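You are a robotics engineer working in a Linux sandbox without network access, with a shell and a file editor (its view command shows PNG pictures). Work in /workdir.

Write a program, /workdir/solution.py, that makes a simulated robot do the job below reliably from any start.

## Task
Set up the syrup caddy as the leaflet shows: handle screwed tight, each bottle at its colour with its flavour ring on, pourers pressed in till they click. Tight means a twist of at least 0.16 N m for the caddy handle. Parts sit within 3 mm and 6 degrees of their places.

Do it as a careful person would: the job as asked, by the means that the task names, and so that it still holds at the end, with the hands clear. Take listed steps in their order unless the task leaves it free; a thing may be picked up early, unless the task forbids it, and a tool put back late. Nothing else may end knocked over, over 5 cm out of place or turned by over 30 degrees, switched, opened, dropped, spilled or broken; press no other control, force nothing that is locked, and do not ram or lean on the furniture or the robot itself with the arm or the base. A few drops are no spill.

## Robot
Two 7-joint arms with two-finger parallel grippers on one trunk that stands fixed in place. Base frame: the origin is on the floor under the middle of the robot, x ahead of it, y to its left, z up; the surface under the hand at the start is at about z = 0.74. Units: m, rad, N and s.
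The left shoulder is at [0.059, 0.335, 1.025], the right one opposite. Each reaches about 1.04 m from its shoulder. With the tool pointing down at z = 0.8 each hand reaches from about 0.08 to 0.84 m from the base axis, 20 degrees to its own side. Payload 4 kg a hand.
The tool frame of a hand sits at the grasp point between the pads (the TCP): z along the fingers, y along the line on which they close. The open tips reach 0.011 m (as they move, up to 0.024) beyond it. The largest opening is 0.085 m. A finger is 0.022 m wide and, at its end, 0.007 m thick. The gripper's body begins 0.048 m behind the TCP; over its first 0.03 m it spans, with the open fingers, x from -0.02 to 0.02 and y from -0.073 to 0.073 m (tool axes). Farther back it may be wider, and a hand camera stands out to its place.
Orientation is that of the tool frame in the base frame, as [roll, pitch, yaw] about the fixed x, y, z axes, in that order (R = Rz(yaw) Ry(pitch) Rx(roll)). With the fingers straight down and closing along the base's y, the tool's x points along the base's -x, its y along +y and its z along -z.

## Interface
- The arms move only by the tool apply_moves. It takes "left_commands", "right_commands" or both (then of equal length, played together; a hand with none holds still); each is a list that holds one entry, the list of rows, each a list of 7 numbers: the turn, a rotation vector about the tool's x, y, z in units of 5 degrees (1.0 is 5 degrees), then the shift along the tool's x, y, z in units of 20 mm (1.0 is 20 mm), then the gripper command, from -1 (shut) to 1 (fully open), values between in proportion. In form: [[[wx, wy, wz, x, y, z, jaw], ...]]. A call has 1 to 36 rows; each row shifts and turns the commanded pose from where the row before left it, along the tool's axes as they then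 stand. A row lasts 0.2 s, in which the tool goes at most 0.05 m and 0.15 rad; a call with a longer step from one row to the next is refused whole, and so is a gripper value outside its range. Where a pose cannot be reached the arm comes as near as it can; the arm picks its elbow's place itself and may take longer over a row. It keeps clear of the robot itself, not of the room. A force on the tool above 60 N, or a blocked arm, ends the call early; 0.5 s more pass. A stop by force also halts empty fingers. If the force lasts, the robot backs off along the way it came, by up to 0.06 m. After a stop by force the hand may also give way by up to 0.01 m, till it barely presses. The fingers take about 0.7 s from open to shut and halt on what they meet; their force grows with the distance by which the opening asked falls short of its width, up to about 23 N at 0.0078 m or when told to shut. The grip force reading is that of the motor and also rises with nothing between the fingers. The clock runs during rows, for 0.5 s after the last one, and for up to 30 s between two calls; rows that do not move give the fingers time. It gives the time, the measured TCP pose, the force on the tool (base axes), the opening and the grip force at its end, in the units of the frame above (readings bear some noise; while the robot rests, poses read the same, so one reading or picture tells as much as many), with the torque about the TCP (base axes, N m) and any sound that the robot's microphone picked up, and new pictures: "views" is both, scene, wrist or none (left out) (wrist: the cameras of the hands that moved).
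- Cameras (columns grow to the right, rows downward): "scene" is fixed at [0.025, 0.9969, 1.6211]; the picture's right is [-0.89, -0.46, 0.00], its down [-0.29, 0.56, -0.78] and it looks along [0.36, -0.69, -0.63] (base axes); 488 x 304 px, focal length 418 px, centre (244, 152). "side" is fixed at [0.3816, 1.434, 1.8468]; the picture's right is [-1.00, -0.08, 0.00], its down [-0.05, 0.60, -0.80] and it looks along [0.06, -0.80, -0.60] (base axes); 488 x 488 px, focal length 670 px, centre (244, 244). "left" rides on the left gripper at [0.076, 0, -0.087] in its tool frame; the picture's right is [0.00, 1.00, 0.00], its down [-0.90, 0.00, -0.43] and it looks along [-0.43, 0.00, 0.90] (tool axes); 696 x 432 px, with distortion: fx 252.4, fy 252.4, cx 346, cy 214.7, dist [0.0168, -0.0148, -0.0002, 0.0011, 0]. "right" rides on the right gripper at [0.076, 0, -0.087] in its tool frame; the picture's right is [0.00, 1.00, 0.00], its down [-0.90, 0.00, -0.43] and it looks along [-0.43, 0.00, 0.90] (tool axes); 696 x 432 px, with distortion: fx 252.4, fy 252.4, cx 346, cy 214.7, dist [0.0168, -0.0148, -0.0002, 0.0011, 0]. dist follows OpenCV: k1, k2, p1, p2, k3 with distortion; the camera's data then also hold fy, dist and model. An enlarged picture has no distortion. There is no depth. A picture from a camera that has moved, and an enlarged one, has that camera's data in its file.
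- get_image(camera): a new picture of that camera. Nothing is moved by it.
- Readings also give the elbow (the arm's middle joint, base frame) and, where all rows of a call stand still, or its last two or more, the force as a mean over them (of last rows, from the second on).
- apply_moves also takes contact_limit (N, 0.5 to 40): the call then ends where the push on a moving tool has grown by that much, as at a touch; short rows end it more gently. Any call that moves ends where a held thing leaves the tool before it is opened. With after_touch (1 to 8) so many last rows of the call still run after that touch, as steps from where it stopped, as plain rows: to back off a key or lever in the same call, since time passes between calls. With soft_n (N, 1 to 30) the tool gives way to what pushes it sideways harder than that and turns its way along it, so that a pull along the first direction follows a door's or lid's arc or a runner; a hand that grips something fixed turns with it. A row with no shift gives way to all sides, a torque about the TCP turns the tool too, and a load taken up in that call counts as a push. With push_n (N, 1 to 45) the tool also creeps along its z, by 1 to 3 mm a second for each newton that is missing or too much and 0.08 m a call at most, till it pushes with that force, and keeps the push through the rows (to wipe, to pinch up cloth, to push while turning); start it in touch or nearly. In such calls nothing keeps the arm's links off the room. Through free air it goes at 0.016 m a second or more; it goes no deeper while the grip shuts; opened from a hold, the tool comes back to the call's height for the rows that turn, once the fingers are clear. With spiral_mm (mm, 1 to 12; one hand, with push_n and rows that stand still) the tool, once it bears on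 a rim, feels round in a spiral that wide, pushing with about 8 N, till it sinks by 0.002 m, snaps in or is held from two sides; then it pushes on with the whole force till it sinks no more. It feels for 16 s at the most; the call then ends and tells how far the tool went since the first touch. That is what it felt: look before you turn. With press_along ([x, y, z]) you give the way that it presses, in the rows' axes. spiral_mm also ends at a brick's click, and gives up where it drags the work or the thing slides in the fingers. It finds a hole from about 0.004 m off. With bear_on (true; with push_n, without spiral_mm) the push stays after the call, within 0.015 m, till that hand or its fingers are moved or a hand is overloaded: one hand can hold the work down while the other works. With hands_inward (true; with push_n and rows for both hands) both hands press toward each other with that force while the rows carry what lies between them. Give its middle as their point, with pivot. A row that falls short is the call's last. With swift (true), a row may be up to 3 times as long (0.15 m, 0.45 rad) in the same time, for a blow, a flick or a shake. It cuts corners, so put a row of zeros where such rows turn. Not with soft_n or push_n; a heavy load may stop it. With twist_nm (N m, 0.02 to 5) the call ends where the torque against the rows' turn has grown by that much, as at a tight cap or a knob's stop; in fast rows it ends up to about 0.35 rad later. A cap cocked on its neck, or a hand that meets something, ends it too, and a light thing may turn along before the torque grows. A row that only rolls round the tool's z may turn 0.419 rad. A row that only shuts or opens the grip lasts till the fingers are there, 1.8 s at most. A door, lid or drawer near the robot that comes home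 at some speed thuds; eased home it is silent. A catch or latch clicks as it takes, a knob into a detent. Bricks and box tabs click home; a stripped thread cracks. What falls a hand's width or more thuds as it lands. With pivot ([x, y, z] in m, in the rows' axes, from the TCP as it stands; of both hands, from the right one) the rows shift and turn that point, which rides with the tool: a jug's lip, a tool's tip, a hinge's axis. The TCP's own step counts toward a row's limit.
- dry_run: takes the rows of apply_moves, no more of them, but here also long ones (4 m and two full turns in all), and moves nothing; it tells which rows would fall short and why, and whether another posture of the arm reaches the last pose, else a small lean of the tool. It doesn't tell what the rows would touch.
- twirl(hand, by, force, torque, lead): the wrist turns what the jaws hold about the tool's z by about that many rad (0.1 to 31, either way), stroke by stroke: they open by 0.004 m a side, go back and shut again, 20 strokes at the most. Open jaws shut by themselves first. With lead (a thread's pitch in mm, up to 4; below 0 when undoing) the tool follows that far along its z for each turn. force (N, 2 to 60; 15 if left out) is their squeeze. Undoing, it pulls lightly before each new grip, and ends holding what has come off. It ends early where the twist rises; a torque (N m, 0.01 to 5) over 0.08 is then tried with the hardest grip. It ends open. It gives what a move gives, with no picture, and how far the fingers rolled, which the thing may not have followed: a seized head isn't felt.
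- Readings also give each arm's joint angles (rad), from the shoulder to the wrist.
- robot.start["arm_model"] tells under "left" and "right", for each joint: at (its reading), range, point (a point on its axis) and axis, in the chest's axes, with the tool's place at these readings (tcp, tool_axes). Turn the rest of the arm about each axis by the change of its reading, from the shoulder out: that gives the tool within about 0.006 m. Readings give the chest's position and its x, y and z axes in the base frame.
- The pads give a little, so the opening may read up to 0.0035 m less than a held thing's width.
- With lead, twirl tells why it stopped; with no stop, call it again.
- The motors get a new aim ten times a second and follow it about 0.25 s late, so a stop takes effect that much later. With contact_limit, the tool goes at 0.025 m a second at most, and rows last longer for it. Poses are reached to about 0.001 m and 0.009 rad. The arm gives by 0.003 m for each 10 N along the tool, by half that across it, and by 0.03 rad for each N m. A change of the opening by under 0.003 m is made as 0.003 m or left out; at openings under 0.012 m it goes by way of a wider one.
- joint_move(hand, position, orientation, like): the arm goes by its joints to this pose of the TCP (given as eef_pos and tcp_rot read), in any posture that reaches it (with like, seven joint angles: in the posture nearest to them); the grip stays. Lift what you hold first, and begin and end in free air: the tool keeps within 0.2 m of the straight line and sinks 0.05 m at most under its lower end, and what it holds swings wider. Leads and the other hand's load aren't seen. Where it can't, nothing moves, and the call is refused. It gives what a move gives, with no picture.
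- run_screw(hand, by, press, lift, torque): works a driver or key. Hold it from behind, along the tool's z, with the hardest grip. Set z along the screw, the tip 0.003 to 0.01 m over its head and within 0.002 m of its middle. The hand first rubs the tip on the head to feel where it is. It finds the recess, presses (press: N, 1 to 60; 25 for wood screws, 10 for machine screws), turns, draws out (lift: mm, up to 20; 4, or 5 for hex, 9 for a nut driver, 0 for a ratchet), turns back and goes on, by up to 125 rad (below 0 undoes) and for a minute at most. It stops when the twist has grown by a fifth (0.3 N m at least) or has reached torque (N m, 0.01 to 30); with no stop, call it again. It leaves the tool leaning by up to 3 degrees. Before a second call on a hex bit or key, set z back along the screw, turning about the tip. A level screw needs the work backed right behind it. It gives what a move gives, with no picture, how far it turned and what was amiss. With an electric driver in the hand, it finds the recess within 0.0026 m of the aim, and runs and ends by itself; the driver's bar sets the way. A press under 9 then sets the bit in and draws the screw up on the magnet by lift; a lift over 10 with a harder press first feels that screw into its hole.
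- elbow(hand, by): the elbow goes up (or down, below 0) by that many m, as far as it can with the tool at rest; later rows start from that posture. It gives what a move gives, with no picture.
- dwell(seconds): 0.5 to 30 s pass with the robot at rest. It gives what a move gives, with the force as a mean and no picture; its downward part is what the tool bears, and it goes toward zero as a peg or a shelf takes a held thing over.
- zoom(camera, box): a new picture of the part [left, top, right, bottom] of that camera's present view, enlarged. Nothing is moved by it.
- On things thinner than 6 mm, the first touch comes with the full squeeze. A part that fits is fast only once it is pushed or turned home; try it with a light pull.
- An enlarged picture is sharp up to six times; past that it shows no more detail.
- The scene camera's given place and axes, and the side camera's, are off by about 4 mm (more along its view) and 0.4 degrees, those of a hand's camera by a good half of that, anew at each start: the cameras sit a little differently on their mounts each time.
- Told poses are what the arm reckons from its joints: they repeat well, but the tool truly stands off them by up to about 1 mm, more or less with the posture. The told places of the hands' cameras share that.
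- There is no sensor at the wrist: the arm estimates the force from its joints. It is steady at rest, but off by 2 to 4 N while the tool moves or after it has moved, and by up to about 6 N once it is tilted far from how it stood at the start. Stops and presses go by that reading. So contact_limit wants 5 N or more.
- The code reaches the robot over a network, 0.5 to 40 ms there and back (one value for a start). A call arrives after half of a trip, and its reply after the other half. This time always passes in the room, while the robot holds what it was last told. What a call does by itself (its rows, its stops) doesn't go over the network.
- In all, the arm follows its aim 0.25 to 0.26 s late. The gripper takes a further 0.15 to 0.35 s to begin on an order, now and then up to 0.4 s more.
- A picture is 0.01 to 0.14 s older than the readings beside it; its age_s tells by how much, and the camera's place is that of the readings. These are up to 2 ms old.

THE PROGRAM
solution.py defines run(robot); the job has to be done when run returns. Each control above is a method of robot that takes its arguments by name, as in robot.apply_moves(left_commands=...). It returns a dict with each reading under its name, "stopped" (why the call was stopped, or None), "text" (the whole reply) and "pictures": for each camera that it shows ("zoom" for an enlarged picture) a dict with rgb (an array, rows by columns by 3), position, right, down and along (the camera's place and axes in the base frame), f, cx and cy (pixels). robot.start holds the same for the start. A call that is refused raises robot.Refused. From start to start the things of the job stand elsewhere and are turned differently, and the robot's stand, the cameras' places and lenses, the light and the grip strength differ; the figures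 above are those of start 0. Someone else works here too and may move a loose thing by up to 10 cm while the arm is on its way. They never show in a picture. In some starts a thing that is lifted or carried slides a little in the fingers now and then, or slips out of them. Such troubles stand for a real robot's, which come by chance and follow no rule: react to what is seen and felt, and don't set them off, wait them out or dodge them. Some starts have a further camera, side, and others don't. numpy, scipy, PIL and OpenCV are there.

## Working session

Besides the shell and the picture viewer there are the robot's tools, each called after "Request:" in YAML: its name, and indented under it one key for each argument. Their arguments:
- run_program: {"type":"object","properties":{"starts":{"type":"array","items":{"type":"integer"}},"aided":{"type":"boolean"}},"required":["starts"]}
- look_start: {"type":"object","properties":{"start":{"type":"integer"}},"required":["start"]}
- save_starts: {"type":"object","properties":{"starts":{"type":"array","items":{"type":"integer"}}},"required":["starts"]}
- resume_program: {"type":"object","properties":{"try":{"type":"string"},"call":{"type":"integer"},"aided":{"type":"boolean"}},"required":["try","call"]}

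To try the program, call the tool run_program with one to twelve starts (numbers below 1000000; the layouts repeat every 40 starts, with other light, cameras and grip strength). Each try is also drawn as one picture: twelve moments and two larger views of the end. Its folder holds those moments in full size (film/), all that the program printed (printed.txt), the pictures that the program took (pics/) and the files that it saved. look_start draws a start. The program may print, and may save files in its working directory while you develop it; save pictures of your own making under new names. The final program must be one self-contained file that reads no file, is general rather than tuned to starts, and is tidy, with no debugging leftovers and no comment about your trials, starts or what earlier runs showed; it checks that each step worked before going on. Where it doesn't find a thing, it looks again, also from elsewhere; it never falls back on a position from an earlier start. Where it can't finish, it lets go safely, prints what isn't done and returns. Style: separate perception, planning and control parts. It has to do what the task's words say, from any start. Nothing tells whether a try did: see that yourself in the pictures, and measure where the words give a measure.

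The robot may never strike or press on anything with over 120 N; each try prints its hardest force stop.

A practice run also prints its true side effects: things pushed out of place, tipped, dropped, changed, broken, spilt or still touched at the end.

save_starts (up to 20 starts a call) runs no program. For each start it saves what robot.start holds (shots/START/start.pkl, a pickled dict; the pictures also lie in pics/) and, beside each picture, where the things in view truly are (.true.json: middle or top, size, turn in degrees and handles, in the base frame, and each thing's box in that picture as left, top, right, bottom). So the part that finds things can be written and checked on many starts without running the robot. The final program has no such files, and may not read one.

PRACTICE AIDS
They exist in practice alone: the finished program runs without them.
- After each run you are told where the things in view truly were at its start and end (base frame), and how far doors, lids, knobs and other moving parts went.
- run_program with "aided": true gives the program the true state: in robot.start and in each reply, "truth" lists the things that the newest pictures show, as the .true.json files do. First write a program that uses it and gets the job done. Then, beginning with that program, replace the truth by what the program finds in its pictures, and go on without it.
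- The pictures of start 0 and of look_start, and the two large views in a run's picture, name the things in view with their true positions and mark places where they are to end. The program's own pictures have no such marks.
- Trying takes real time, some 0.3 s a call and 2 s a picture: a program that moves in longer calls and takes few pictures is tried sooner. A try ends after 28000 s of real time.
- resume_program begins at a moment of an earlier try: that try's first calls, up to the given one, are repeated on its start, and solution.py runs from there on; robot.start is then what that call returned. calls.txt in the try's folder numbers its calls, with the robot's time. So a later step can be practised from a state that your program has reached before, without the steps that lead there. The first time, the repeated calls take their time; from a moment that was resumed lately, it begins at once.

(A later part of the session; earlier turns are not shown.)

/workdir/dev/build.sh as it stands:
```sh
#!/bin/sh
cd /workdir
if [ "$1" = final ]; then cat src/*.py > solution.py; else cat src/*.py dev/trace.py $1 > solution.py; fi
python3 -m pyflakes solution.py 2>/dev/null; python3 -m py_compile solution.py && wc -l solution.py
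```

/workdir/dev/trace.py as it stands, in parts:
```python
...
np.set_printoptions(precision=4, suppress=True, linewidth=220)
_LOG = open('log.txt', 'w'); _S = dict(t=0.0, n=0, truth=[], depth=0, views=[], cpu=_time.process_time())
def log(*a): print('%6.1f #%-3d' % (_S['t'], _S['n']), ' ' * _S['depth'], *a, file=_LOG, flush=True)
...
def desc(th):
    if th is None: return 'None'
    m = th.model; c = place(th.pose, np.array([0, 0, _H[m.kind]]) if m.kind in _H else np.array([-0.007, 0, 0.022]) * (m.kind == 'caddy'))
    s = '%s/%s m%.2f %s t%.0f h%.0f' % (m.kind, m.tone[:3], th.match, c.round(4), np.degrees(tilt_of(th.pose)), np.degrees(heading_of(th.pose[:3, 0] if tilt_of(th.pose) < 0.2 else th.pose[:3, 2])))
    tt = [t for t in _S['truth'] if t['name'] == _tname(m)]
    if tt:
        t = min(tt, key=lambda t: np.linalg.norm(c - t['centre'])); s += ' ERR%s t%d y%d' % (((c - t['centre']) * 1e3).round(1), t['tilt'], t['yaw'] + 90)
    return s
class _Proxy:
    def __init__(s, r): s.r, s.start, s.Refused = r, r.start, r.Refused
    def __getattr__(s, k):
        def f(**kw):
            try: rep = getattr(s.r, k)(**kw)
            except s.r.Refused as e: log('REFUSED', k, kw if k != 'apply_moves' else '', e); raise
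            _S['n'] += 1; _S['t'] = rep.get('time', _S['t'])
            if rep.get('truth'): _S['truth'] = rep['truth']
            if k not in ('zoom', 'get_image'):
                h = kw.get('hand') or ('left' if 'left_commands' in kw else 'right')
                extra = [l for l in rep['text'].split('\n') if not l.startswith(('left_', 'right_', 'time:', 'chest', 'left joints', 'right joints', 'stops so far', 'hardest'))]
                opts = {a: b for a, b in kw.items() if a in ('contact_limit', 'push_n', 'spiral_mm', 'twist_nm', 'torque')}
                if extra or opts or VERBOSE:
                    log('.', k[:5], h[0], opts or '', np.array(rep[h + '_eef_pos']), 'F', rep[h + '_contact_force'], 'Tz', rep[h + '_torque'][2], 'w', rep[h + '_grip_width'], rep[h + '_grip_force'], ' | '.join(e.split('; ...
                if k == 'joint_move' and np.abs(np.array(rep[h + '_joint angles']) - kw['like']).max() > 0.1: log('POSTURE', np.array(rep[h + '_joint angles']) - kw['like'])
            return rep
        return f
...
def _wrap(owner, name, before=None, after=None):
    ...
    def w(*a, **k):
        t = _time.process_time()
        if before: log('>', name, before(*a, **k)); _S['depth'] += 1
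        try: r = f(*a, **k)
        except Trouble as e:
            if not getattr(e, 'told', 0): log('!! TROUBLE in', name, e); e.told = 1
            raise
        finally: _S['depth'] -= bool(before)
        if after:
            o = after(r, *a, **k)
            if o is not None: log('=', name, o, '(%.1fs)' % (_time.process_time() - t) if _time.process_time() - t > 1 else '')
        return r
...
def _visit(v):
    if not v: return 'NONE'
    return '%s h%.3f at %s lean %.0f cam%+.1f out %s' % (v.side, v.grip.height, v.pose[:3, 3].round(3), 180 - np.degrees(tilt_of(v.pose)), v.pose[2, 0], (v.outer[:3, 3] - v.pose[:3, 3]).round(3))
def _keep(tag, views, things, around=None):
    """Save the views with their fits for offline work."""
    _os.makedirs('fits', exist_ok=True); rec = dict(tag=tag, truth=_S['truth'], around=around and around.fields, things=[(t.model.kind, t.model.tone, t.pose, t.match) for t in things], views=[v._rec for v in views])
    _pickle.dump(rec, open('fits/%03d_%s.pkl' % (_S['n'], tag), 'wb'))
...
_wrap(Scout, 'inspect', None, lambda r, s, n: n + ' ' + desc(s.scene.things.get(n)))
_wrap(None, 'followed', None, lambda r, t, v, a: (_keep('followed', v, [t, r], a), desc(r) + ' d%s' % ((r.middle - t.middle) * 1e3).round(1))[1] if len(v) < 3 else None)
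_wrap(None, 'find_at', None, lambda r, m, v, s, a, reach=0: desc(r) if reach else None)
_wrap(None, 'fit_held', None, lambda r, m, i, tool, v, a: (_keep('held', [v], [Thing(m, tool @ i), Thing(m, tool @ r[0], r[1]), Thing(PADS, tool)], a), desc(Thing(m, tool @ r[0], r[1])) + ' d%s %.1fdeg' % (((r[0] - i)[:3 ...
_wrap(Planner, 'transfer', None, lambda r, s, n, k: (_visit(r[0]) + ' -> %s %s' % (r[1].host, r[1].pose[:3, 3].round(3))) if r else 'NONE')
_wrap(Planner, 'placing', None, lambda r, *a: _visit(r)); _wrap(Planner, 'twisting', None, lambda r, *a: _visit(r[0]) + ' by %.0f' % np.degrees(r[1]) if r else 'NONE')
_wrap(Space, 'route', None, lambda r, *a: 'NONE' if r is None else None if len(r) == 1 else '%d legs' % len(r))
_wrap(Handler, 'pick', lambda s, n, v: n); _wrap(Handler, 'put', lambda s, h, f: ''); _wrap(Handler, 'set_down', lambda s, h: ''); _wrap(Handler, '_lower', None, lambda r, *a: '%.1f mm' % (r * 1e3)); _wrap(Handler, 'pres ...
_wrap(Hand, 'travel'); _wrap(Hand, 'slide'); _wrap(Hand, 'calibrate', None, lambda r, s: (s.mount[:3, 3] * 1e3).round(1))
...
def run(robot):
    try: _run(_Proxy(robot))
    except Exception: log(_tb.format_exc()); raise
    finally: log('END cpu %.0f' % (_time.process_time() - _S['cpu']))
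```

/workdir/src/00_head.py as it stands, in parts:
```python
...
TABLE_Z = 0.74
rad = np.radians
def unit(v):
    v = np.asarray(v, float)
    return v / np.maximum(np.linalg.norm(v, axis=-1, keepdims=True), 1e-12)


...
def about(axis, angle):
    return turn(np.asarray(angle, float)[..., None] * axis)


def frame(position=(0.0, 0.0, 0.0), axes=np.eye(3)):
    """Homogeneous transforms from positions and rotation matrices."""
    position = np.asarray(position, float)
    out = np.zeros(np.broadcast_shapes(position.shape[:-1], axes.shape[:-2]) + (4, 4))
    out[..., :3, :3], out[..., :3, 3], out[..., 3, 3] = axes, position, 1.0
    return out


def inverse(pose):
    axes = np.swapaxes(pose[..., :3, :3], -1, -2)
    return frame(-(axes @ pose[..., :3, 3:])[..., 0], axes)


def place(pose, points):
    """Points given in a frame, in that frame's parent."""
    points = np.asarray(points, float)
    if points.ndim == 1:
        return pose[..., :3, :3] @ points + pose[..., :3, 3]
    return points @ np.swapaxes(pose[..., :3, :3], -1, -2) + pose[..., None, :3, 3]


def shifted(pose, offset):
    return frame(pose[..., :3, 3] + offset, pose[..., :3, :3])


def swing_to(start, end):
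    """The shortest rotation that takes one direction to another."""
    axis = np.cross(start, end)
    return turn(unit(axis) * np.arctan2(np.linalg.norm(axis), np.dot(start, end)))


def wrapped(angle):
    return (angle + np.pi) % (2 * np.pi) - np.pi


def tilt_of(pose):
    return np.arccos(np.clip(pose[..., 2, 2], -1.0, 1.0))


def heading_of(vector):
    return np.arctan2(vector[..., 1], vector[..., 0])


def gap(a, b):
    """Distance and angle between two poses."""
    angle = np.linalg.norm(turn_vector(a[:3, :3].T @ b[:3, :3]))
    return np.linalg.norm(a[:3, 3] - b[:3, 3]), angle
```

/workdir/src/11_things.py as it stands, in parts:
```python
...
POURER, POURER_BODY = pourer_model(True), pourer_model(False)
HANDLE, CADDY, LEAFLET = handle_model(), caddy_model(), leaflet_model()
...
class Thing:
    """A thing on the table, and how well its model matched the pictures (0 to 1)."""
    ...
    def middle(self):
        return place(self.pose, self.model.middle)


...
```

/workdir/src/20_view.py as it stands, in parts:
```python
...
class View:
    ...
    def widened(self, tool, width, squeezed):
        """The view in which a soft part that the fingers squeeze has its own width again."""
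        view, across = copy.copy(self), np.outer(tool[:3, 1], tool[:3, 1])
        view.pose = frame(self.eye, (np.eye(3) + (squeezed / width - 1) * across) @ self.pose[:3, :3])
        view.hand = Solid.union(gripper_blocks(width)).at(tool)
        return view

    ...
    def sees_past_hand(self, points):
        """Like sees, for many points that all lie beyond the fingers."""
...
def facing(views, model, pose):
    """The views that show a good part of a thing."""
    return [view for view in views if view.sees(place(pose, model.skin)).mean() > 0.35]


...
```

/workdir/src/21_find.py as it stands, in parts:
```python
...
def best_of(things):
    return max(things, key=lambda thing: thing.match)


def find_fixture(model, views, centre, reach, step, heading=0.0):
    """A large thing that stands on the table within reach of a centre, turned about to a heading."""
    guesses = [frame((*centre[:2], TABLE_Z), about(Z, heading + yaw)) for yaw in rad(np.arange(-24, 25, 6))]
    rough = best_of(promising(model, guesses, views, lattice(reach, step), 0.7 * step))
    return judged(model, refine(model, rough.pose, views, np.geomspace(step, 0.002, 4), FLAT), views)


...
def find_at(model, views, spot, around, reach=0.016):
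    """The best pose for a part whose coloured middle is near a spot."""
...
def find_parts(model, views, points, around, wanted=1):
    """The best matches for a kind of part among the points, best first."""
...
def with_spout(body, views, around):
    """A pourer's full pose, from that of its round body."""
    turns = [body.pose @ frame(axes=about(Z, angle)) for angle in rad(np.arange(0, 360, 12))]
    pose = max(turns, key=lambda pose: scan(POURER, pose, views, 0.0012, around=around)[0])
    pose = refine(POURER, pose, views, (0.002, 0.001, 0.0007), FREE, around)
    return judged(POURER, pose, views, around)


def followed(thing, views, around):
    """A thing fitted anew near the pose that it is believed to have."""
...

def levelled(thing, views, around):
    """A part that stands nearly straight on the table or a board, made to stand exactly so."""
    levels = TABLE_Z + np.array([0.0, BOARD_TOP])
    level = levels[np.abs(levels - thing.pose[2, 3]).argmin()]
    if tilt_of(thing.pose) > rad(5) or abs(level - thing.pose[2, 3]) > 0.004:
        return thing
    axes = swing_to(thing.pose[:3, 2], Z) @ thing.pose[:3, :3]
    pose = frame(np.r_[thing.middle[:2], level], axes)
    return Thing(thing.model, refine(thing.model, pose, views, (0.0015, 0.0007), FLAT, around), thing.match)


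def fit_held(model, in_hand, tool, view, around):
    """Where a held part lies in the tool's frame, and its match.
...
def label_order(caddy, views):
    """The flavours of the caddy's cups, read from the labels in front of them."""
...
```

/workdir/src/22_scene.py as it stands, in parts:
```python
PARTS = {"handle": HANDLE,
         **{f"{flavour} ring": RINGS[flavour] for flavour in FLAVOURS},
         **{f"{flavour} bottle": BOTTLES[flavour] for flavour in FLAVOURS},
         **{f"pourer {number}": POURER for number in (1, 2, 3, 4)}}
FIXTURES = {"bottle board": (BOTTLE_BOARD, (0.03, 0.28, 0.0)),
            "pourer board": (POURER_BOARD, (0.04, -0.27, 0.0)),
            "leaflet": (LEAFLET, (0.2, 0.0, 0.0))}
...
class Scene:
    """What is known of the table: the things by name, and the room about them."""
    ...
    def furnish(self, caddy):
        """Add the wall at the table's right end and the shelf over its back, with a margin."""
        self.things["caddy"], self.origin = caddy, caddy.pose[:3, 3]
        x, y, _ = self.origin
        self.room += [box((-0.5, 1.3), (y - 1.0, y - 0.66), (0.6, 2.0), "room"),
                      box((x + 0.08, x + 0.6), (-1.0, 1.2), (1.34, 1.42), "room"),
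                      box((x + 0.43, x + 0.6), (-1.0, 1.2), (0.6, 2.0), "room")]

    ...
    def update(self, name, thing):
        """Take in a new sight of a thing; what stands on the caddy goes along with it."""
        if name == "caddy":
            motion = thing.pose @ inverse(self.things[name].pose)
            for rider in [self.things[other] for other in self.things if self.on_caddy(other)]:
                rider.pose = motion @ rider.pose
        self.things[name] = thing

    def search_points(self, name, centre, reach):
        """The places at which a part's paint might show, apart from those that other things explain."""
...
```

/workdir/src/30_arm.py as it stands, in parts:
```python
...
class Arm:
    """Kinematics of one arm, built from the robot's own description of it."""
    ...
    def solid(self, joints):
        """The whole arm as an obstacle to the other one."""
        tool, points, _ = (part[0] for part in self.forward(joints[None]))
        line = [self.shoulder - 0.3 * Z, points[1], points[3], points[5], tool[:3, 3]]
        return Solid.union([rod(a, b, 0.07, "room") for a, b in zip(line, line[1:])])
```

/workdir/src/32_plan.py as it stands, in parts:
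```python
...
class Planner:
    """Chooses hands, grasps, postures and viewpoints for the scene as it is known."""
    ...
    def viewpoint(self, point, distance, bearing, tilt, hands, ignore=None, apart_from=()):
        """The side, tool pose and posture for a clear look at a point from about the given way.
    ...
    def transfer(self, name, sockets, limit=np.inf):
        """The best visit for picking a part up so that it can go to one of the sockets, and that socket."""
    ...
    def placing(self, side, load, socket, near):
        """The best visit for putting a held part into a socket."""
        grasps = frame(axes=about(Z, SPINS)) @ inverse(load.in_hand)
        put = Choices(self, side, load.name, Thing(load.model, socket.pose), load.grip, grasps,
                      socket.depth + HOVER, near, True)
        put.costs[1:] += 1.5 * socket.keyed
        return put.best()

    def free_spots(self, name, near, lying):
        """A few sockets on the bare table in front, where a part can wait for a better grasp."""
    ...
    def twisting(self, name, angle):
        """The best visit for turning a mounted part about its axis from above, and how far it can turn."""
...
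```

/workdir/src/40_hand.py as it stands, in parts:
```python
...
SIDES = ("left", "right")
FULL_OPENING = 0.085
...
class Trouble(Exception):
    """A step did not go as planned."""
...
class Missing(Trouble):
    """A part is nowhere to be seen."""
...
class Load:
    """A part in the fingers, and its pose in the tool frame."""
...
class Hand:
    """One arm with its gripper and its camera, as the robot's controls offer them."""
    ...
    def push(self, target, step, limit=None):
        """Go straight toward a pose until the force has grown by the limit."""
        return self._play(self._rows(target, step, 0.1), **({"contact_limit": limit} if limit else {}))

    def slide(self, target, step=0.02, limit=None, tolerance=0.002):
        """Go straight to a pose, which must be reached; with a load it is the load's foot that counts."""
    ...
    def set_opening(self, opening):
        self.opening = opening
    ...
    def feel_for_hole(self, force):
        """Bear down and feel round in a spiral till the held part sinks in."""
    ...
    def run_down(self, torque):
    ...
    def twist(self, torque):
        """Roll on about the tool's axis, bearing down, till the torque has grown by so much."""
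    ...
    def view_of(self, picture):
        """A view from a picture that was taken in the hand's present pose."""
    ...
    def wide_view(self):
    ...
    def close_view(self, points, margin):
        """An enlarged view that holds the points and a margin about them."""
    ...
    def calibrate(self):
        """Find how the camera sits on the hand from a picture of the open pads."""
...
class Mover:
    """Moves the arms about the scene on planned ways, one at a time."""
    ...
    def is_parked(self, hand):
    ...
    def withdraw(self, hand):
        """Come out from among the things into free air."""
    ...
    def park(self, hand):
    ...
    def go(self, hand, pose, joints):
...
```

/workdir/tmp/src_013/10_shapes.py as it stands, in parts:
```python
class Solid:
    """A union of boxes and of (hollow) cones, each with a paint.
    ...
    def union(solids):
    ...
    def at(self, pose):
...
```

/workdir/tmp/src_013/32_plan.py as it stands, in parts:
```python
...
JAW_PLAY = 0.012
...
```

```bash
cd /workdir
cat > src/41_scout.py <<'EOF'


SEEN = {"caddy": 0.3, "board": 0.2, "leaflet": 0.3, "handle": 0.38, "ring": 0.45, "bottle": 0.36, "pourer": 0.4}
SURE = {"handle": 0.5, "ring": 0.55, "bottle": 0.45, "pourer": 0.52}
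SURVEY = [(-0.05, 0.10, 10, 15), (0.12, 0.16, 25, 28), (0.12, 0.32, -20, 28), (-0.05, 0.32, -30, 18)]
NEAR_EDGE_SURVEY = [(-0.2, 0.42, -40, 15), (-0.2, 0.12, 0, 12)]


def is_seen(thing, share=1.0):
    return thing.match >= share * SEEN[thing.model.kind]


def is_sure(thing):
    return thing.match >= SURE[thing.model.kind]


class Scout:
    """Takes the hands' cameras to where they are needed, and keeps the scene up to date."""

    def __init__(self, hands, scene, planner, mover):
        self.hands, self.scene, self.planner, self.mover = hands, scene, planner, mover
        self.surveys = 0

    def _aim(self, point, distance, bearing, tilt, sides=SIDES, **options):
        """Bring a free hand's camera to bear on a point; the hand that is out already is preferred."""
        free = {side: (hand.joints, round(hand.width, 3), 0.8 * self.mover.is_parked(hand))
                for side, hand in self.hands.items() if not hand.load and side in sides}
        for scale in (1.0, 1.25, 1.5):
            found = self.planner.viewpoint(point, scale * distance, rad(bearing), rad(tilt), free, **options)
            if found:
                self.mover.go(self.hands[found[0]], *found[1:])
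                return self.hands[found[0]]
        raise Trouble("no viewpoint was found")

    def _survey(self):
        """Wide views of the whole table; each survey looks from somewhat other ways."""
        views, swing = [], (0, 30, -30)[self.surveys % 3]
        for side, sign in zip(SIDES, (1, -1)):
            for x, y, bearing, tilt in SURVEY + NEAR_EDGE_SURVEY * (self.surveys > 0):
                point = self.scene.origin + (x, sign * y, 0.03)
                with contextlib.suppress(Trouble):
                    views.append(self._aim(point, 0.38, sign * (bearing + swing), tilt, [side]).wide_view())
        self.surveys += 1
        self._check_fixtures(views)
        return views

    def _find_caddy(self, start_views):
        views = start_views
        for x, y in ((0.55, 0.15), (0.55, -0.15), (0.65, 0.0), (0.45, 0.0)):
            caddy = find_fixture(CADDY, views[-2:], (0.58, 0.03), (0.2, 0.3), 0.008)
            if is_seen(caddy):
                return caddy
            views = views + [self._aim(np.array([x, y, TABLE_Z]), 0.42, 0, 15).wide_view()]
        raise Trouble("the caddy was not found")

    def _check_fixtures(self, views):
        """Find again those of the large things that the views show to be gone from their places."""
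        for name, thing in list(self.scene.things.items()):
            near = [view for view in views if view.sees_past_hand(place(thing.pose, thing.model.skin)).mean() > 0.6]
            if name not in PARTS and near:
                found = followed(thing, near, self.scene.around(name))
                if not is_seen(found, 1.2):
                    moved = find_fixture(thing.model, near, thing.middle, 0.12, 0.008, heading_of(thing.pose[:3, 0]))
                    found = moved if moved.match > found.match + 0.05 else found
                if is_seen(found):
                    self.scene.update(name, found)

    def _leads(self, name, views, centre, reach, wanted=1):
        """The likely poses of a part, best first."""
        model = POURER_BODY if PARTS[name] is POURER else PARTS[name]
        points = self.scene.search_points(name, centre, reach)
        leads = find_parts(model, views, points, self.scene.around(name), wanted)
        return [Thing(PARTS[name], lead.pose, lead.match) for lead in leads if lead.match > 0.15]

    def take_stock(self, start_views):
        """Find everything on the table, and have a closer look at what is not plain."""
        self.scene.furnish(self._find_caddy(start_views))
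        views = self._survey()
        for name, (model, offset) in FIXTURES.items():
            self.scene.things[name] = find_fixture(model, views, self.scene.origin + offset, (0.08, 0.1), 0.01)
        self.scene.flavours = label_order(self.scene.things["caddy"], views)
        views += start_views
        for name in PARTS:
            if name not in self.scene.things:
                alike = [other for other in PARTS if PARTS[other] is PARTS[name]]
                leads = self._leads(name, views, self.scene.origin, (0.4, 0.6), len(alike))
                self.scene.things.update(zip(alike, leads))
        for name in sorted(PARTS, key=lambda name: (PARTS[name].kind != "bottle", "pourer" in name)):
            if name not in self.scene.things or not is_sure(self.scene.things[name]):
                with contextlib.suppress(Trouble):
                    self.locate(name, views)

    def inspect(self, name):
        """Look closely at a part from two sides, in doubt from three; it is forgotten if it is not there."""
        found, views, around = self.scene.things[name], [], self.scene.around(name)
        found = Thing(POURER_BODY, found.pose) if found.model is POURER else found
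        for bearing in (35, -35, 0):
            points = place(found.pose, PARTS[name].hull)
            hand = self._aim(points.mean(0), 0.21 + PARTS[name].radius / 2, bearing, 36, ignore=name,
                             apart_from=[view.eye for view in views])
            views.append(hand.close_view(points, 0.03))
            if len(views) > 1:
                found = refound(found, views, around)
                if is_sure(found) or not is_seen(found, 0.7):
                    break
        if not is_seen(found):
            del self.scene.things[name]
            return False
        found = with_spout(found, views, around) if found.model is POURER_BODY else found
        self.scene.update(name, levelled(found, views, around))
        return True

    def _pursue(self, name, views, centre, reach):
        """Follow up the leads to a part that the views give."""
        for lead in self._leads(name, views, centre, reach)[:3]:
            self.scene.things[name] = lead
            if self.inspect(name):
                return True
        return False

    def look_round(self, point):
        views = [self._aim(point, 0.36, bearing, 22).wide_view() for bearing in (-40, 40)]
        self._check_fixtures(views)
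        return views

    def look_at_caddy(self):
        return self.look_round(self.scene.things["caddy"].middle)

    def locate(self, name, views=None):
        """A part's true pose: looked for where it was, then near there, then all over the table."""
        last = self.scene.things.get(name)
        if last and self.inspect(name) or views and self._pursue(name, views, self.scene.origin, (0.4, 0.6)):
            return self.scene.things[name]
        spot = last and np.r_[last.middle[:2], TABLE_Z + 0.03]
        if last and self._pursue(name, self.look_round(spot), spot, 0.17):
            return self.scene.things[name]
        for _ in range(2):
            if self._pursue(name, self._survey(), self.scene.origin, (0.4, 0.65)):
                return self.scene.things[name]
        raise Missing(f"the {name} was not found")
EOF
python3 - <<'EOF'
p='/workdir/src/21_find.py'
s=open(p).read()
s=s.replace('''def levelled(''','''def refound(thing, views, around):
    """A part fitted anew near its believed place, however it has come to rest there."""
    return best_of([followed(thing, views, around), find_at(thing.model, views, thing.middle, around, 0.024)])


def levelled(''')
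open(p,'w').write(s)
EOF
cat > src/42_handler.py <<'EOF'


TOUCH, PRESS = 7, 26
EMPTY = 0.003


def seating_pose(tool, in_hand, socket):
    """The tool pose, near the given one, that puts a held part on its socket's seat."""
    axes = (tool @ in_hand)[:3, :3]
    axes = swing_to(axes[:, 2], socket.pose[:3, 2]) @ axes
    if socket.keyed and abs(heading_of(socket.pose[:3, :3].T @ axes[:, 0])) < rad(12):
        axes = socket.pose[:3, :3]
    return frame(socket.pose[:3, 3], axes) @ inverse(in_hand)


class Handler:
    """Picks parts up and puts them down, looking and feeling at each stage."""

    def __init__(self, hands, scene, planner, mover, scout):
        self.hands, self.scene, self.planner, self.mover, self.scout = hands, scene, planner, mover, scout

    def check_hold(self, hand):
        """A part that has left the fingers is noted as being on the table under them."""
        load = hand.load
        if hand.width < EMPTY:
            below = np.r_[place(hand.pose @ load.in_hand, load.model.middle)[:2], TABLE_Z]
            self.scene.things[load.name], hand.load = Thing(load.model, frame(below)), None
            raise Trouble(f"the {load.name} slipped out of the fingers")

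    def _glance(self, hand, name):
        """See that a part is still in its place, and take in how it stands from where the hand is."""
        believed = self.scene.things[name]
        view = hand.close_view(place(believed.pose, believed.model.hull), 0.012)
        if facing([view], believed.model, believed.pose):
            found = followed(believed, [view], self.scene.around(name))
            if not is_seen(found, 0.6):
                raise Trouble(f"the {name} is no longer where it was")
            self.scene.update(name, found)

    def take_hold(self, name, visit):
        """Go to a part, see that it is still there, and shut the fingers on it."""
        hand, grip = self.hands[visit.side], visit.grip
        planned = place(self.scene.things[name].pose, grip.height * Z)
        self.mover.withdraw(hand)
        hand.set_opening(grip.width + JAW_PLAY)
        self.mover.go(hand, visit.outer, visit.joints)
        if gap(visit.outer, visit.pose)[0] > visit.rise + 0.02:
            self._glance(hand, name)
        hand.slide(shifted(visit.pose, visit.rise * Z), limit=TOUCH + 2)
        self._glance(hand, name)
        pose = shifted(visit.pose, place(self.scene.things[name].pose, grip.height * Z) - planned)
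        hand.slide(shifted(pose, visit.rise * Z), tolerance=0.001)
        hand.slide(pose, 0.005, TOUCH, tolerance=0.001)
        hand.set_opening(0.0)
        if not -grip.give - 0.002 < hand.width - grip.width < 0.003:
            hand.set_opening(grip.width + JAW_PLAY)
            raise Trouble(f"the fingers missed the {name}")
        return hand

    def pick(self, name, visit):
        """Take hold of a part and lift it; the shutting fingers have centred it between them."""
        hand = self.take_hold(name, visit)
        thing = self.scene.things.pop(name)
        in_hand = inverse(hand.pose) @ thing.pose
        held_at = place(in_hand, visit.grip.height * Z) * (1, 0, 1)
        axes = swing_to(in_hand[:3, 2], unit(in_hand[:3, 2] * (1, 0, 1))) @ in_hand[:3, :3]
        hand.load = Load(name, thing.model, visit.grip, frame(held_at - visit.grip.height * axes[:, 2], axes))
        hand.slide(shifted(hand.pose, visit.rise * Z), 0.01)
        self._sight_load(hand)
        return hand

    def release(self, hand, grip, rise):
        hand.set_opening(grip.width + JAW_PLAY)
        hand.slide(shifted(hand.pose, rise * Z), 0.01)

    def let_go(self, hand, rise):
        """Leave the held part where it is and rise from it."""
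        load, hand.load = hand.load, None
        self.scene.things[load.name] = Thing(load.model, hand.pose @ load.in_hand)
        self.release(hand, load.grip, rise)

    def _sight_load(self, hand):
        """Measure how the part lies in the fingers."""
        self.check_hold(hand)
        load = hand.load
        view = hand.close_view(place(hand.pose @ load.in_hand, load.model.hull), 0.012)
        self.check_hold(hand)
        if 0.002 < load.grip.width - hand.width < load.grip.give and load.model is POURER:
            view = view.widened(hand.pose, load.grip.width, hand.width)
        in_hand, match = fit_held(load.model, load.in_hand, hand.pose, view, self.scene.around())
        if match > 0.6 * SEEN[load.model.kind]:
            load.in_hand = in_hand

    def _sight_caddy(self, hand):
        """Measure where the caddy stands from where the laden hand is, and tell whether it was seen."""
        caddy, load = self.scene.things["caddy"], hand.load
        view = hand.close_view(place(caddy.pose, caddy.model.skin), 0.004)
        around = Solid.union([self.scene.around("caddy"), load.model.solid.at(hand.pose @ load.in_hand)])
        found = followed(caddy, [view], around)
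        if is_seen(found):
            self.scene.update("caddy", found)
        return is_seen(found)

    def _lower(self, hand, seated, beyond):
        """Go down till the part bears on something, and tell how far it then is above its seat."""
        for _ in range(3):
            start = hand.pose[2, 3]
            hand.push(shifted(hand.pose, (seated[2, 3] - beyond - start) * Z), 0.002, TOUCH)
            if hand.pose[2, 3] - seated[2, 3] < 0.004 or start - hand.pose[2, 3] < 0.001:
                break
        self.check_hold(hand)
        return hand.pose[2, 3] - seated[2, 3]

    def _insert(self, hand, socket):
        """Line the part up over its socket and lower it onto the seat, feeling for the hole if need be."""
        seated = seating_pose(hand.pose, hand.load.in_hand, socket)
        hand.slide(shifted(seated, (socket.depth + 0.006) * Z), 0.005, TOUCH, tolerance=0.0007)
        left = self._lower(hand, seated, 0.008 if socket.depth else 0.02)
        if left > 0.6 * socket.depth > 0:
            hand.feel_for_hole(9)
            left = self._lower(hand, seated, 0.008)
        return -0.006 < left < 0.6 * socket.depth or not socket.depth

    def _seat(self, hand, visit, find_socket):
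        """Close in on a socket and seat the part; false where what is seen calls for a new plan."""
        for tries in range(4):
            self._sight_load(hand)
            if find_socket().depth and not self._sight_caddy(hand):
                self.mover.withdraw(hand)
                self.scout.look_at_caddy()
                return False
            seated = seating_pose(visit.pose, hand.load.in_hand, find_socket())
            if np.greater(gap(seated, visit.pose), (0.015, rad(15))).any():
                return False
            if not tries:
                hand.slide(shifted(seated, visit.rise * Z), 0.01, TOUCH + 2)
            elif self._insert(hand, find_socket()):
                return True
            else:
                hand.slide(shifted(hand.pose, (seated[2, 3] + visit.rise - hand.pose[2, 3]) * Z), 0.01)
        raise Trouble(f"the {hand.load.name} would not go in")

    def put(self, hand, find_socket):
        """Carry the held part to a socket and seat it there; the fingers stay shut."""
        for _ in range(4):
            visit = self.planner.placing(hand.side, hand.load, find_socket(), hand.joints)
            if not visit:
                break
            self.mover.go(hand, visit.outer, visit.joints)
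            if self._seat(hand, visit, find_socket):
                return visit
        raise Trouble(f"no way was found to put the {hand.load.name} in its place")

    def press(self, hand):
        hand.push(shifted(hand.pose, -0.025 * Z), 0.0007, PRESS)

    def set_down(self, hand):
        """Leave the held part safely on the bare table."""
        name = hand.load.name
        for lying in (True, False) if hand.load.model.kind in ("handle", "pourer") else (False, True):
            for socket in self.planner.free_spots(name, hand.pose[:3, 3], lying):
                if hand.load and self.planner.placing(hand.side, hand.load, socket, hand.joints):
                    with contextlib.suppress(Trouble):
                        self.let_go(hand, self.put(hand, lambda: socket).rise + 0.02)
        if hand.load:
            hand.push(shifted(hand.pose, (TABLE_Z - hand.pose[2, 3]) * Z), 0.01, TOUCH)
            self.let_go(hand, 0.05)
EOF
cat > src/50_job.py <<'EOF'


# ======================================================================================
# The job
# ======================================================================================

TRIES = 6
SPOUT_TOLERANCE = rad(2.5)
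RUN_DOWN_TORQUE, TIGHT_TORQUES = 0.12, (0.32, 0.26)


def seat_error(thing, socket):
    """How far a part is beside its seat and above it, or endless values if it leans."""
    offset = thing.pose[:3, 3] - socket.pose[:3, 3]
    return (np.linalg.norm(offset[:2]), offset[2]) if tilt_of(thing.pose) < rad(8) else (np.inf, np.inf)


class Job:
    """The leaflet's steps in their order, each checked and tried again where it failed."""

    def __init__(self, robot):
        readings, start = dict(robot.start), robot.start
        chest = frame(start["chest position"], np.array(start["chest axes"]).T)
        self.hands = {side: Hand(robot, readings, side) for side in SIDES}
        self.scene = Scene()
        self.planner = Planner({side: Arm(start["arm_model"][side], chest) for side in SIDES}, self.scene)
        self.mover = Mover(self.hands, self.planner)
        self.scout = Scout(self.hands, self.scene, self.planner, self.mover)
        self.handler = Handler(self.hands, self.scene, self.planner, self.mover, self.scout)
        self.start_pictures = start["pictures"]
        self.fast, self.pourers, self.done = set(), {}, set()

    def steps(self):
        order = [self.scene.flavours[cup] for cup in (1, 2, 0, 3)]
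        return [("handle", None)] + [(kind, flavour) for kind in ("bottle", "ring", "pourer") for flavour in order]

    def do(self):
        for hand in self.hands.values():
            hand.calibrate()
        self.scout.take_stock([hand.view_of(self.start_pictures[side]) for side, hand in self.hands.items()])
        for _ in range(3):
            for kind, flavour in self.steps():
                before = {"ring": "bottle", "pourer": "ring"}.get(kind)
                if (kind, flavour) not in self.done and (not before or (before, flavour) in self.done):
                    self._persist(kind, flavour)
            self._review()
            if len(self.done) == len(self.steps()):
                break

    def _review(self):
        """Look over the whole caddy; steps whose parts do not show in their places are opened again."""
        views = self.scout.look_at_caddy()
        for kind, flavour in list(self.done):
            name = self._name(kind, flavour)
            if not is_seen(followed(self.scene.things[name], views, self.scene.around(name)), 0.7):
                self.done.remove((kind, flavour))

    def _persist(self, kind, flavour):
        failures = 0
        for _ in range(2 * TRIES):
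            self.planner.variety = 0.4 * failures
            try:
                if self._advance(kind, flavour):
                    self.done.add((kind, flavour))
                    break
            except Trouble as trouble:
                print(f"{flavour or 'caddy'} {kind}: {trouble}")
                failures += TRIES if isinstance(trouble, Missing) else 1
                self.make_safe()
                if failures >= TRIES:
                    break
        self.planner.variety = 0.0

    def _name(self, kind, flavour):
        """The part for a step; the pourers are all alike, and the standing, near ones go first."""
        if kind != "pourer":
            return f"{flavour} {kind}" if flavour else kind
        if flavour not in self.pourers:
            free = [name for name in PARTS if PARTS[name] is POURER and name not in self.pourers.values()]
            self.pourers[flavour] = min(free, key=lambda name: (
                (tilt_of(self.scene.things[name].pose) > rad(20), self.scene.things[name].pose[0, 3])
                if name in self.scene.things else (2, 0.0)))
        return self.pourers[flavour]

    def _advance(self, kind, flavour):
        """Look at a part and do the next thing that it needs; true once it needs nothing."""
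        name, find_socket = self._name(kind, flavour), functools.partial(self.scene.socket, kind, flavour)
        thing = self.scout.locate(name)
        beside, above = seat_error(thing, find_socket())
        if abs(above) < 0.007 < beside < 0.11:
            self.scout.look_at_caddy()
            self.scene.update(name, thing)
            beside, above = seat_error(thing, find_socket())
        angle = wrapped(heading_of(find_socket().pose[:3, 0]) - heading_of(thing.pose[:3, 0]))
        if max(beside, abs(above)) > 0.007:
            self._bring(name, find_socket)
        elif kind == "handle" and (name not in self.fast or above > 0.003):
            self._screw_tight()
        elif kind == "pourer" and (name not in self.fast or abs(angle) > SPOUT_TOLERANCE):
            self._finish_pourer(name, angle)
        else:
            thing.pose = find_socket().pose
            return True
        return False

    def _bring(self, name, find_socket):
        """Take a part to its socket, or else to a spot from which that can be done."""
        thing = self.scene.things[name]
        plan = self.planner.transfer(name, [find_socket()])
        for lying in (True,) if thing.model.kind in ("handle", "pourer") else (False, True):
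            plan = plan or self.planner.transfer(name, self.planner.free_spots(name, thing.middle, lying))
        if not plan:
            raise Trouble(f"no grasp was found for the {name}")
        visit, socket = plan
        self.fast.discard(name)
        hand = self.handler.pick(name, visit)
        with self._listening(hand, name):
            visit = self.handler.put(hand, find_socket if socket.depth else lambda: socket)
            if socket.keyed:
                self.handler.press(hand)
            self.handler.let_go(hand, visit.rise)

    @contextlib.contextmanager
    def _listening(self, hand, name):
        """A pourer that is heard to click while the hand works on it is fast."""
        clicks = hand.clicks
        try:
            yield
        finally:
            if hand.clicks > clicks and PARTS[name] is POURER:
                self.fast.add(name)

    def _take_from_above(self, name, angle):
        plan = self.planner.twisting(name, angle)
        if not plan:
            raise Trouble(f"the {name} cannot be reached from above")
        return self.handler.take_hold(name, plan[0]), *plan

    def _screw_tight(self):
        hand, visit, _ = self._take_from_above("handle", 0.0)
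        for _ in range(4):
            if hand.run_down(RUN_DOWN_TORQUE)["stopped"]:
                break
        hand.set_opening(0.0)
        if any("torque" in (hand.twist(torque)["stopped"] or "") for torque in TIGHT_TORQUES):
            self.fast.add("handle")
        self.handler.release(hand, visit.grip, 0.04)

    def _finish_pourer(self, name, angle):
        """Turn the spout toward the labels, and press the pourer in if it has not clicked."""
        hand, visit, angle = self._take_from_above(name, angle)
        thing = self.scene.things[name]
        axis = frame(thing.pose[:3, 3])
        with self._listening(hand, name):
            for part in np.diff(np.linspace(0, angle, 2 + int(abs(angle) / 0.5))):
                motion = axis @ frame(axes=about(Z, part)) @ inverse(axis)
                hand.slide(motion @ hand.pose)
                thing.pose = motion @ thing.pose
            if name not in self.fast:
                self.handler.press(hand)
            self.handler.release(hand, visit.grip, visit.rise)

    def make_safe(self):
        """Put down what is held, open the fingers and bring the hands into free air."""
        for hand in self.hands.values():
            with contextlib.suppress(Trouble):
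                if hand.load:
                    self.handler.check_hold(hand)
                    self.handler.set_down(hand)
            with contextlib.suppress(Trouble):
                if not hand.load and hand.opening == 0:
                    hand.set_opening(min(hand.width + JAW_PLAY, FULL_OPENING))
                self.mover.withdraw(hand)

    def finish(self):
        self.make_safe()
        for hand in self.hands.values():
            with contextlib.suppress(Trouble):
                self.mover.park(hand)
        undone = [f"{flavour or 'caddy'} {kind}" for kind, flavour in self.steps() if (kind, flavour) not in self.done]
        print("Not done: " + ", ".join(undone) if undone else "The caddy is set up.")


def run(robot):
    job = Job(robot)
    try:
        job.do()
    except Trouble as trouble:
        print(trouble)
    finally:
        job.finish()
EOF
python3 - <<'EOF'
p='/workdir/dev/trace.py'
s=open(p).read()
s=s.replace("(_visit(r[0]) + ' -> %s %s' % (r[1].host, r[1].pose[:3, 3].round(3)))","(_visit(r[0]) + ' -> %s %s' % ('caddy' if r[1].depth else 'TABLE', r[1].pose[:3, 3].round(3)))")
s=s.replace("; _wrap(Handler, 'press', None, lambda r, *a: r)","; _wrap(Job, '_review', lambda s: '', lambda r, s: 'done %d' % len(s.done))")
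s=s.replace("_wrap(None, 'find_at', None, lambda r, m, v, s, a, reach=0: desc(r) if reach else None)\n","_wrap(None, 'refound', None, lambda r, t, v, a: (_keep('refound', v, [t, r], a), desc(r))[1])\n")
s=s.replace("if len(v) < 3 else None)","if len(v) == 1 or _S['review'] or t.model.kind == 'caddy' else None)")
s=s.replace("views=[], cpu=","views=[], review=0, troubles=0, wall=_time.time(), where={}, cpu=")
s=s.replace("""            if rep.get('truth'): _S['truth'] = rep['truth']
""","""            if rep.get('truth'): _S['truth'] = rep['truth']; _moves(rep)
            if _S['t'] > MAX_T or _S['troubles'] > MAX_TROUBLES: raise _Abort()
""")
s=s.replace("class _Proxy:","""class _Abort(Exception): pass
MAX_T, MAX_TROUBLES = 2600, 12
def _moves(rep):
    for t in rep['truth']:
        if t['name'] == 'pourer': continue
        c = np.array(t['centre']); old = _S['where'].get(t['name']); _S['where'][t['name']] = c
        held = any(np.linalg.norm(c - rep[h + '_eef_pos']) < 0.12 for h in SIDES if h + '_eef_pos' in rep)
        if old is not None and np.linalg.norm(c - old) > 0.008 and not held and (c[2] < 0.815 or abs(c[2] - old[2]) < 0.004): log('MOVED', t['name'], old, '->', c, 'tilt', t['tilt'])
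class _Proxy:""")
s=s.replace("log('!! TROUBLE in', name, e); e.told = 1","log('!! TROUBLE in', name, e); e.told = 1; _S['troubles'] += 1")
s=s.replace("        t = _time.process_time()\n        if before:","        t = _time.process_time(); _S['review'] = name == '_review' or _S['review'] and name != '_advance'\n        if before:")
s=s.replace("if k == 'joint_move' and np.abs(np.array(rep[h + '_joint angles']) - kw['like']).max() > 0.1","if k == 'joint_move' and np.abs(np.array(rep[h + '_joint angles']) - kw['like']).max() > 0.3")
s=s.replace("    except Exception: log(_tb","    except _Abort: log('ABORT'); print('ABORT')\n    except Exception: log(_tb")
s=s.replace("log('END cpu %.0f' % (_time.process_time() - _S['cpu']))","log('END cpu %.0f wall %.0f' % (_time.process_time() - _S['cpu'], _time.time() - _S['wall']))")
open(p,'w').write(s)
EOF
dev/build.sh; grep -n "host" src/*.py
```

```text
2159 solution.py
```

```bash
cd /workdir
python3 - <<'EOF'
p='/workdir/src/50_job.py'
s=open(p).read()
s=s.replace('''            self.scout.look_at_caddy()
            self.scene.update(name, thing)
''','''            del self.scene.things[name]
            self.scout.look_at_caddy()
            self.scene.update(name, thing)
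''')
open(p,'w').write(s)
EOF
dev/build.sh
```

```text
2160 solution.py
```

Request:
run_program:
  starts: [1,25,26]
  aided: true

```text
start 1: the program ran to its end; ended at 2018 s after 835 calls; force stops 1, the hardest at 76 N; side effects: syrup base tipped; syrup pourer0 is still touched; picture: runs/018_start1/film.png
truly, at the start (base frame, m): grape syrup bottle middle [0.747, 0.33, 0.809], turned 9.0 degrees; grape flavour ring middle [0.517, -0.075, 0.747], turned 30.0 degrees; mint syrup bottle middle [0.599, 0.47, 0.809], turned -165.0 degrees; mint flavour ring middle [0.65, -0.268, 0.747], turned -105.0 degrees; lemon syrup bottle middle [0.736, 0.49, 0.809], turned -89.0 degrees; lemon flavour ring middle [0.666, -0.028, 0.758], turned -97.0 degrees; cherry syrup bottle middle [0.535, 0.379, 0.798], turned 116.0 degrees; cherry flavour ring middle [0.594, -0.107, 0.758], turned -173.0 degrees; caddy handle middle [0.679, 0.423, 0.831], turned -89.0 degrees; pourer middle [0.76, -0.024, 0.787], turned 66.0 degrees; pourer middle [0.736, -0.091, 0.788], turned -97.0 degrees; pourer middle [0.729, -0.145, 0.788], turned -97.0 degrees; pourer middle [0.765, -0.202, 0.787], turned 53.0 degrees; pourer board middle [0.678, -0.111, 0.754], turned -97.0 degrees; syrup caddy middle [0.63, 0.15, 0.762], turned -90.0 degrees; bottle board middle [0.679, 0.423, 0.752], turned -89.0 degrees
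truly, at the end (base frame, m): grape syrup bottle middle [0.477, 0.206, 0.762], turned -67.0 degrees; grape flavour ring middle [0.443, 0.192, 0.761], turned 112.0 degrees; mint syrup bottle middle [0.494, 0.159, 0.762], turned 102.0 degrees; mint flavour ring middle [0.506, 0.129, 0.76], turned 17.0 degrees; lemon syrup bottle middle [0.523, 0.075, 0.762], turned 111.0 degrees; lemon flavour ring middle [0.492, 0.063, 0.761], turned -69.0 degrees; cherry syrup bottle middle [0.552, 0.029, 0.77], turned 104.0 degrees; cherry flavour ring middle [0.522, 0.018, 0.761], turned -17.0 degrees; caddy handle middle [0.512, 0.118, 0.771], turned -58.0 degrees; pourer middle [0.456, -0.119, 0.779], turned 82.0 degrees; pourer middle [0.735, -0.091, 0.788], turned -97.0 degrees; pourer middle [0.45, 0.048, 0.762], turned -69.0 degrees; pourer middle [0.764, -0.202, 0.787], turned 53.0 degrees; pourer board middle [0.677, -0.111, 0.754], turned -97.0 degrees; syrup caddy middle [0.586, 0.143, 0.782], turned -72.0 degrees; bottle board middle [0.679, 0.423, 0.752], turned -89.0 degrees
lemon bottle: the fingers missed the lemon bottle
lemon bottle: the fingers missed the lemon bottle
lemon bottle: the fingers missed the lemon bottle
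lemon bottle: the fingers missed the lemon bottle
lemon bottle: the fingers missed the lemon bottle
mint ring: the mint ring was not found
grape ring: the grape ring would not go in
lemon pourer: the hand was held up on its way
lemon pourer: the hand was held up on its way
ABORT

start 25: the program ran to its end; ended at 1832 s after 692 calls; force stops 0; side effects: none; picture: runs/018_start25/film.png
truly, at the start (base frame, m): grape syrup bottle middle [0.652, 0.293, 0.809], turned -160.0 degrees; grape flavour ring middle [0.491, -0.117, 0.758], turned -23.0 degrees; mint syrup bottle middle [0.522, 0.528, 0.798], turned 30.0 degrees; mint flavour ring middle [0.532, -0.31, 0.747], turned -74.0 degrees; lemon syrup bottle middle [0.617, 0.435, 0.809], turned -91.0 degrees; lemon flavour ring middle [0.579, -0.087, 0.758], turned 89.0 degrees; cherry syrup bottle middle [0.427, 0.331, 0.798], turned 145.0 degrees; cherry flavour ring middle [0.503, -0.195, 0.758], turned -90.0 degrees; caddy handle middle [0.558, 0.371, 0.831], turned -91.0 degrees; pourer middle [0.651, -0.043, 0.776], turned -42.0 degrees; pourer middle [0.63, -0.141, 0.788], turned -90.0 degrees; pourer middle [0.656, -0.202, 0.787], turned -168.0 degrees; pourer middle [0.701, -0.254, 0.776], turned -114.0 degrees; bottle board middle [0.558, 0.371, 0.752], turned -91.0 degrees; syrup caddy middle [0.53, 0.1, 0.762], turned -90.0 degrees; pourer board middle [0.575, -0.168, 0.754], turned -90.0 degrees
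truly, at the end (base frame, m): grape syrup bottle middle [0.538, 0.197, 0.818], turned -153.0 degrees; grape flavour ring middle [0.538, 0.197, 0.85], turned 5.0 degrees; mint syrup bottle middle [0.537, 0.14, 0.818], turned -30.0 degrees; mint flavour ring middle [0.537, 0.14, 0.85], turned -59.0 degrees; lemon syrup bottle middle [0.538, 0.06, 0.818], turned -154.0 degrees; lemon flavour ring middle [0.538, 0.06, 0.85], turned 67.0 degrees; cherry syrup bottle middle [0.537, 0.004, 0.818], turned 154.0 degrees; cherry flavour ring middle [0.536, 0.004, 0.85], turned -42.0 degrees; caddy handle middle [0.538, 0.101, 0.84], turned -144.0 degrees; pourer middle [0.537, 0.004, 0.895], turned -89.0 degrees; pourer middle [0.537, 0.14, 0.895], turned -88.0 degrees; pourer middle [0.538, 0.06, 0.895], turned -90.0 degrees; pourer middle [0.538, 0.197, 0.895], turned -90.0 degrees; bottle board middle [0.558, 0.371, 0.752], turned -91.0 degrees; pourer board middle [0.575, -0.168, 0.754], turned -90.0 degrees; syrup caddy middle [0.531, 0.101, 0.762], turned -90.0 degrees
lemon bottle: the fingers missed the lemon bottle
cherry ring: the cherry ring is no longer where it was
The caddy is set up.

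start 26: the program ran to its end; ended at 1769 s after 726 calls; force stops 2, the hardest at 84 N; side effects: syrup pourer1 is still touched; picture: runs/018_start26/film.png
truly, at the start (base frame, m): grape syrup bottle middle [0.702, 0.23, 0.809], turned -170.0 degrees; grape flavour ring middle [0.48, -0.156, 0.747], turned -141.0 degrees; mint syrup bottle middle [0.488, 0.402, 0.798], turned 11.0 degrees; mint flavour ring middle [0.624, -0.303, 0.758], turned -77.0 degrees; lemon syrup bottle middle [0.683, 0.384, 0.809], turned -90.0 degrees; lemon flavour ring middle [0.603, -0.137, 0.758], turned -90.0 degrees; cherry syrup bottle middle [0.496, 0.225, 0.798], turned 27.0 degrees; cherry flavour ring middle [0.58, -0.217, 0.758], turned 134.0 degrees; caddy handle middle [0.625, 0.318, 0.831], turned -90.0 degrees; pourer middle [0.658, -0.089, 0.776], turned -31.0 degrees; pourer middle [0.68, -0.191, 0.788], turned -90.0 degrees; pourer middle [0.68, -0.245, 0.788], turned -90.0 degrees; pourer middle [0.694, -0.339, 0.776], turned -120.0 degrees; syrup caddy middle [0.58, 0.05, 0.762], turned -90.0 degrees; bottle board middle [0.625, 0.318, 0.752], turned -90.0 degrees; syrup caddy leaflet middle [0.855, 0.057, 0.873], turned -93.0 degrees
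truly, at the end (base frame, m): grape syrup bottle middle [0.593, 0.148, 0.818], turned -160.0 degrees; grape flavour ring middle [0.593, 0.148, 0.85], turned -93.0 degrees; mint syrup bottle middle [0.591, 0.092, 0.818], turned -37.0 degrees; mint flavour ring middle [0.591, 0.092, 0.85], turned -105.0 degrees; lemon syrup bottle middle [0.588, 0.012, 0.818], turned -138.0 degrees; lemon flavour ring middle [0.588, 0.012, 0.85], turned -93.0 degrees; cherry syrup bottle middle [0.586, -0.044, 0.818], turned 54.0 degrees; cherry flavour ring middle [0.586, -0.044, 0.85], turned 121.0 degrees; caddy handle middle [0.59, 0.052, 0.84], turned -141.0 degrees; pourer middle [0.591, 0.092, 0.895], turned -99.0 degrees; pourer middle [0.5, -0.014, 0.92], turned -115.0 degrees; pourer middle [0.588, 0.012, 0.895], turned -95.0 degrees; pourer middle [0.437, -0.038, 0.776], turned 61.0 degrees; syrup caddy middle [0.583, 0.052, 0.762], turned -92.0 degrees; pourer board middle [0.625, -0.218, 0.754], turned -90.0 degrees; syrup caddy leaflet middle [0.855, 0.057, 0.873], turned -93.0 degrees
grape ring: the grape ring is no longer where it was
lemon pourer: the hand was held up on its way
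lemon pourer: the arm did not arrive: None
lemon pourer: the hand was held up on its way
ABORT
```

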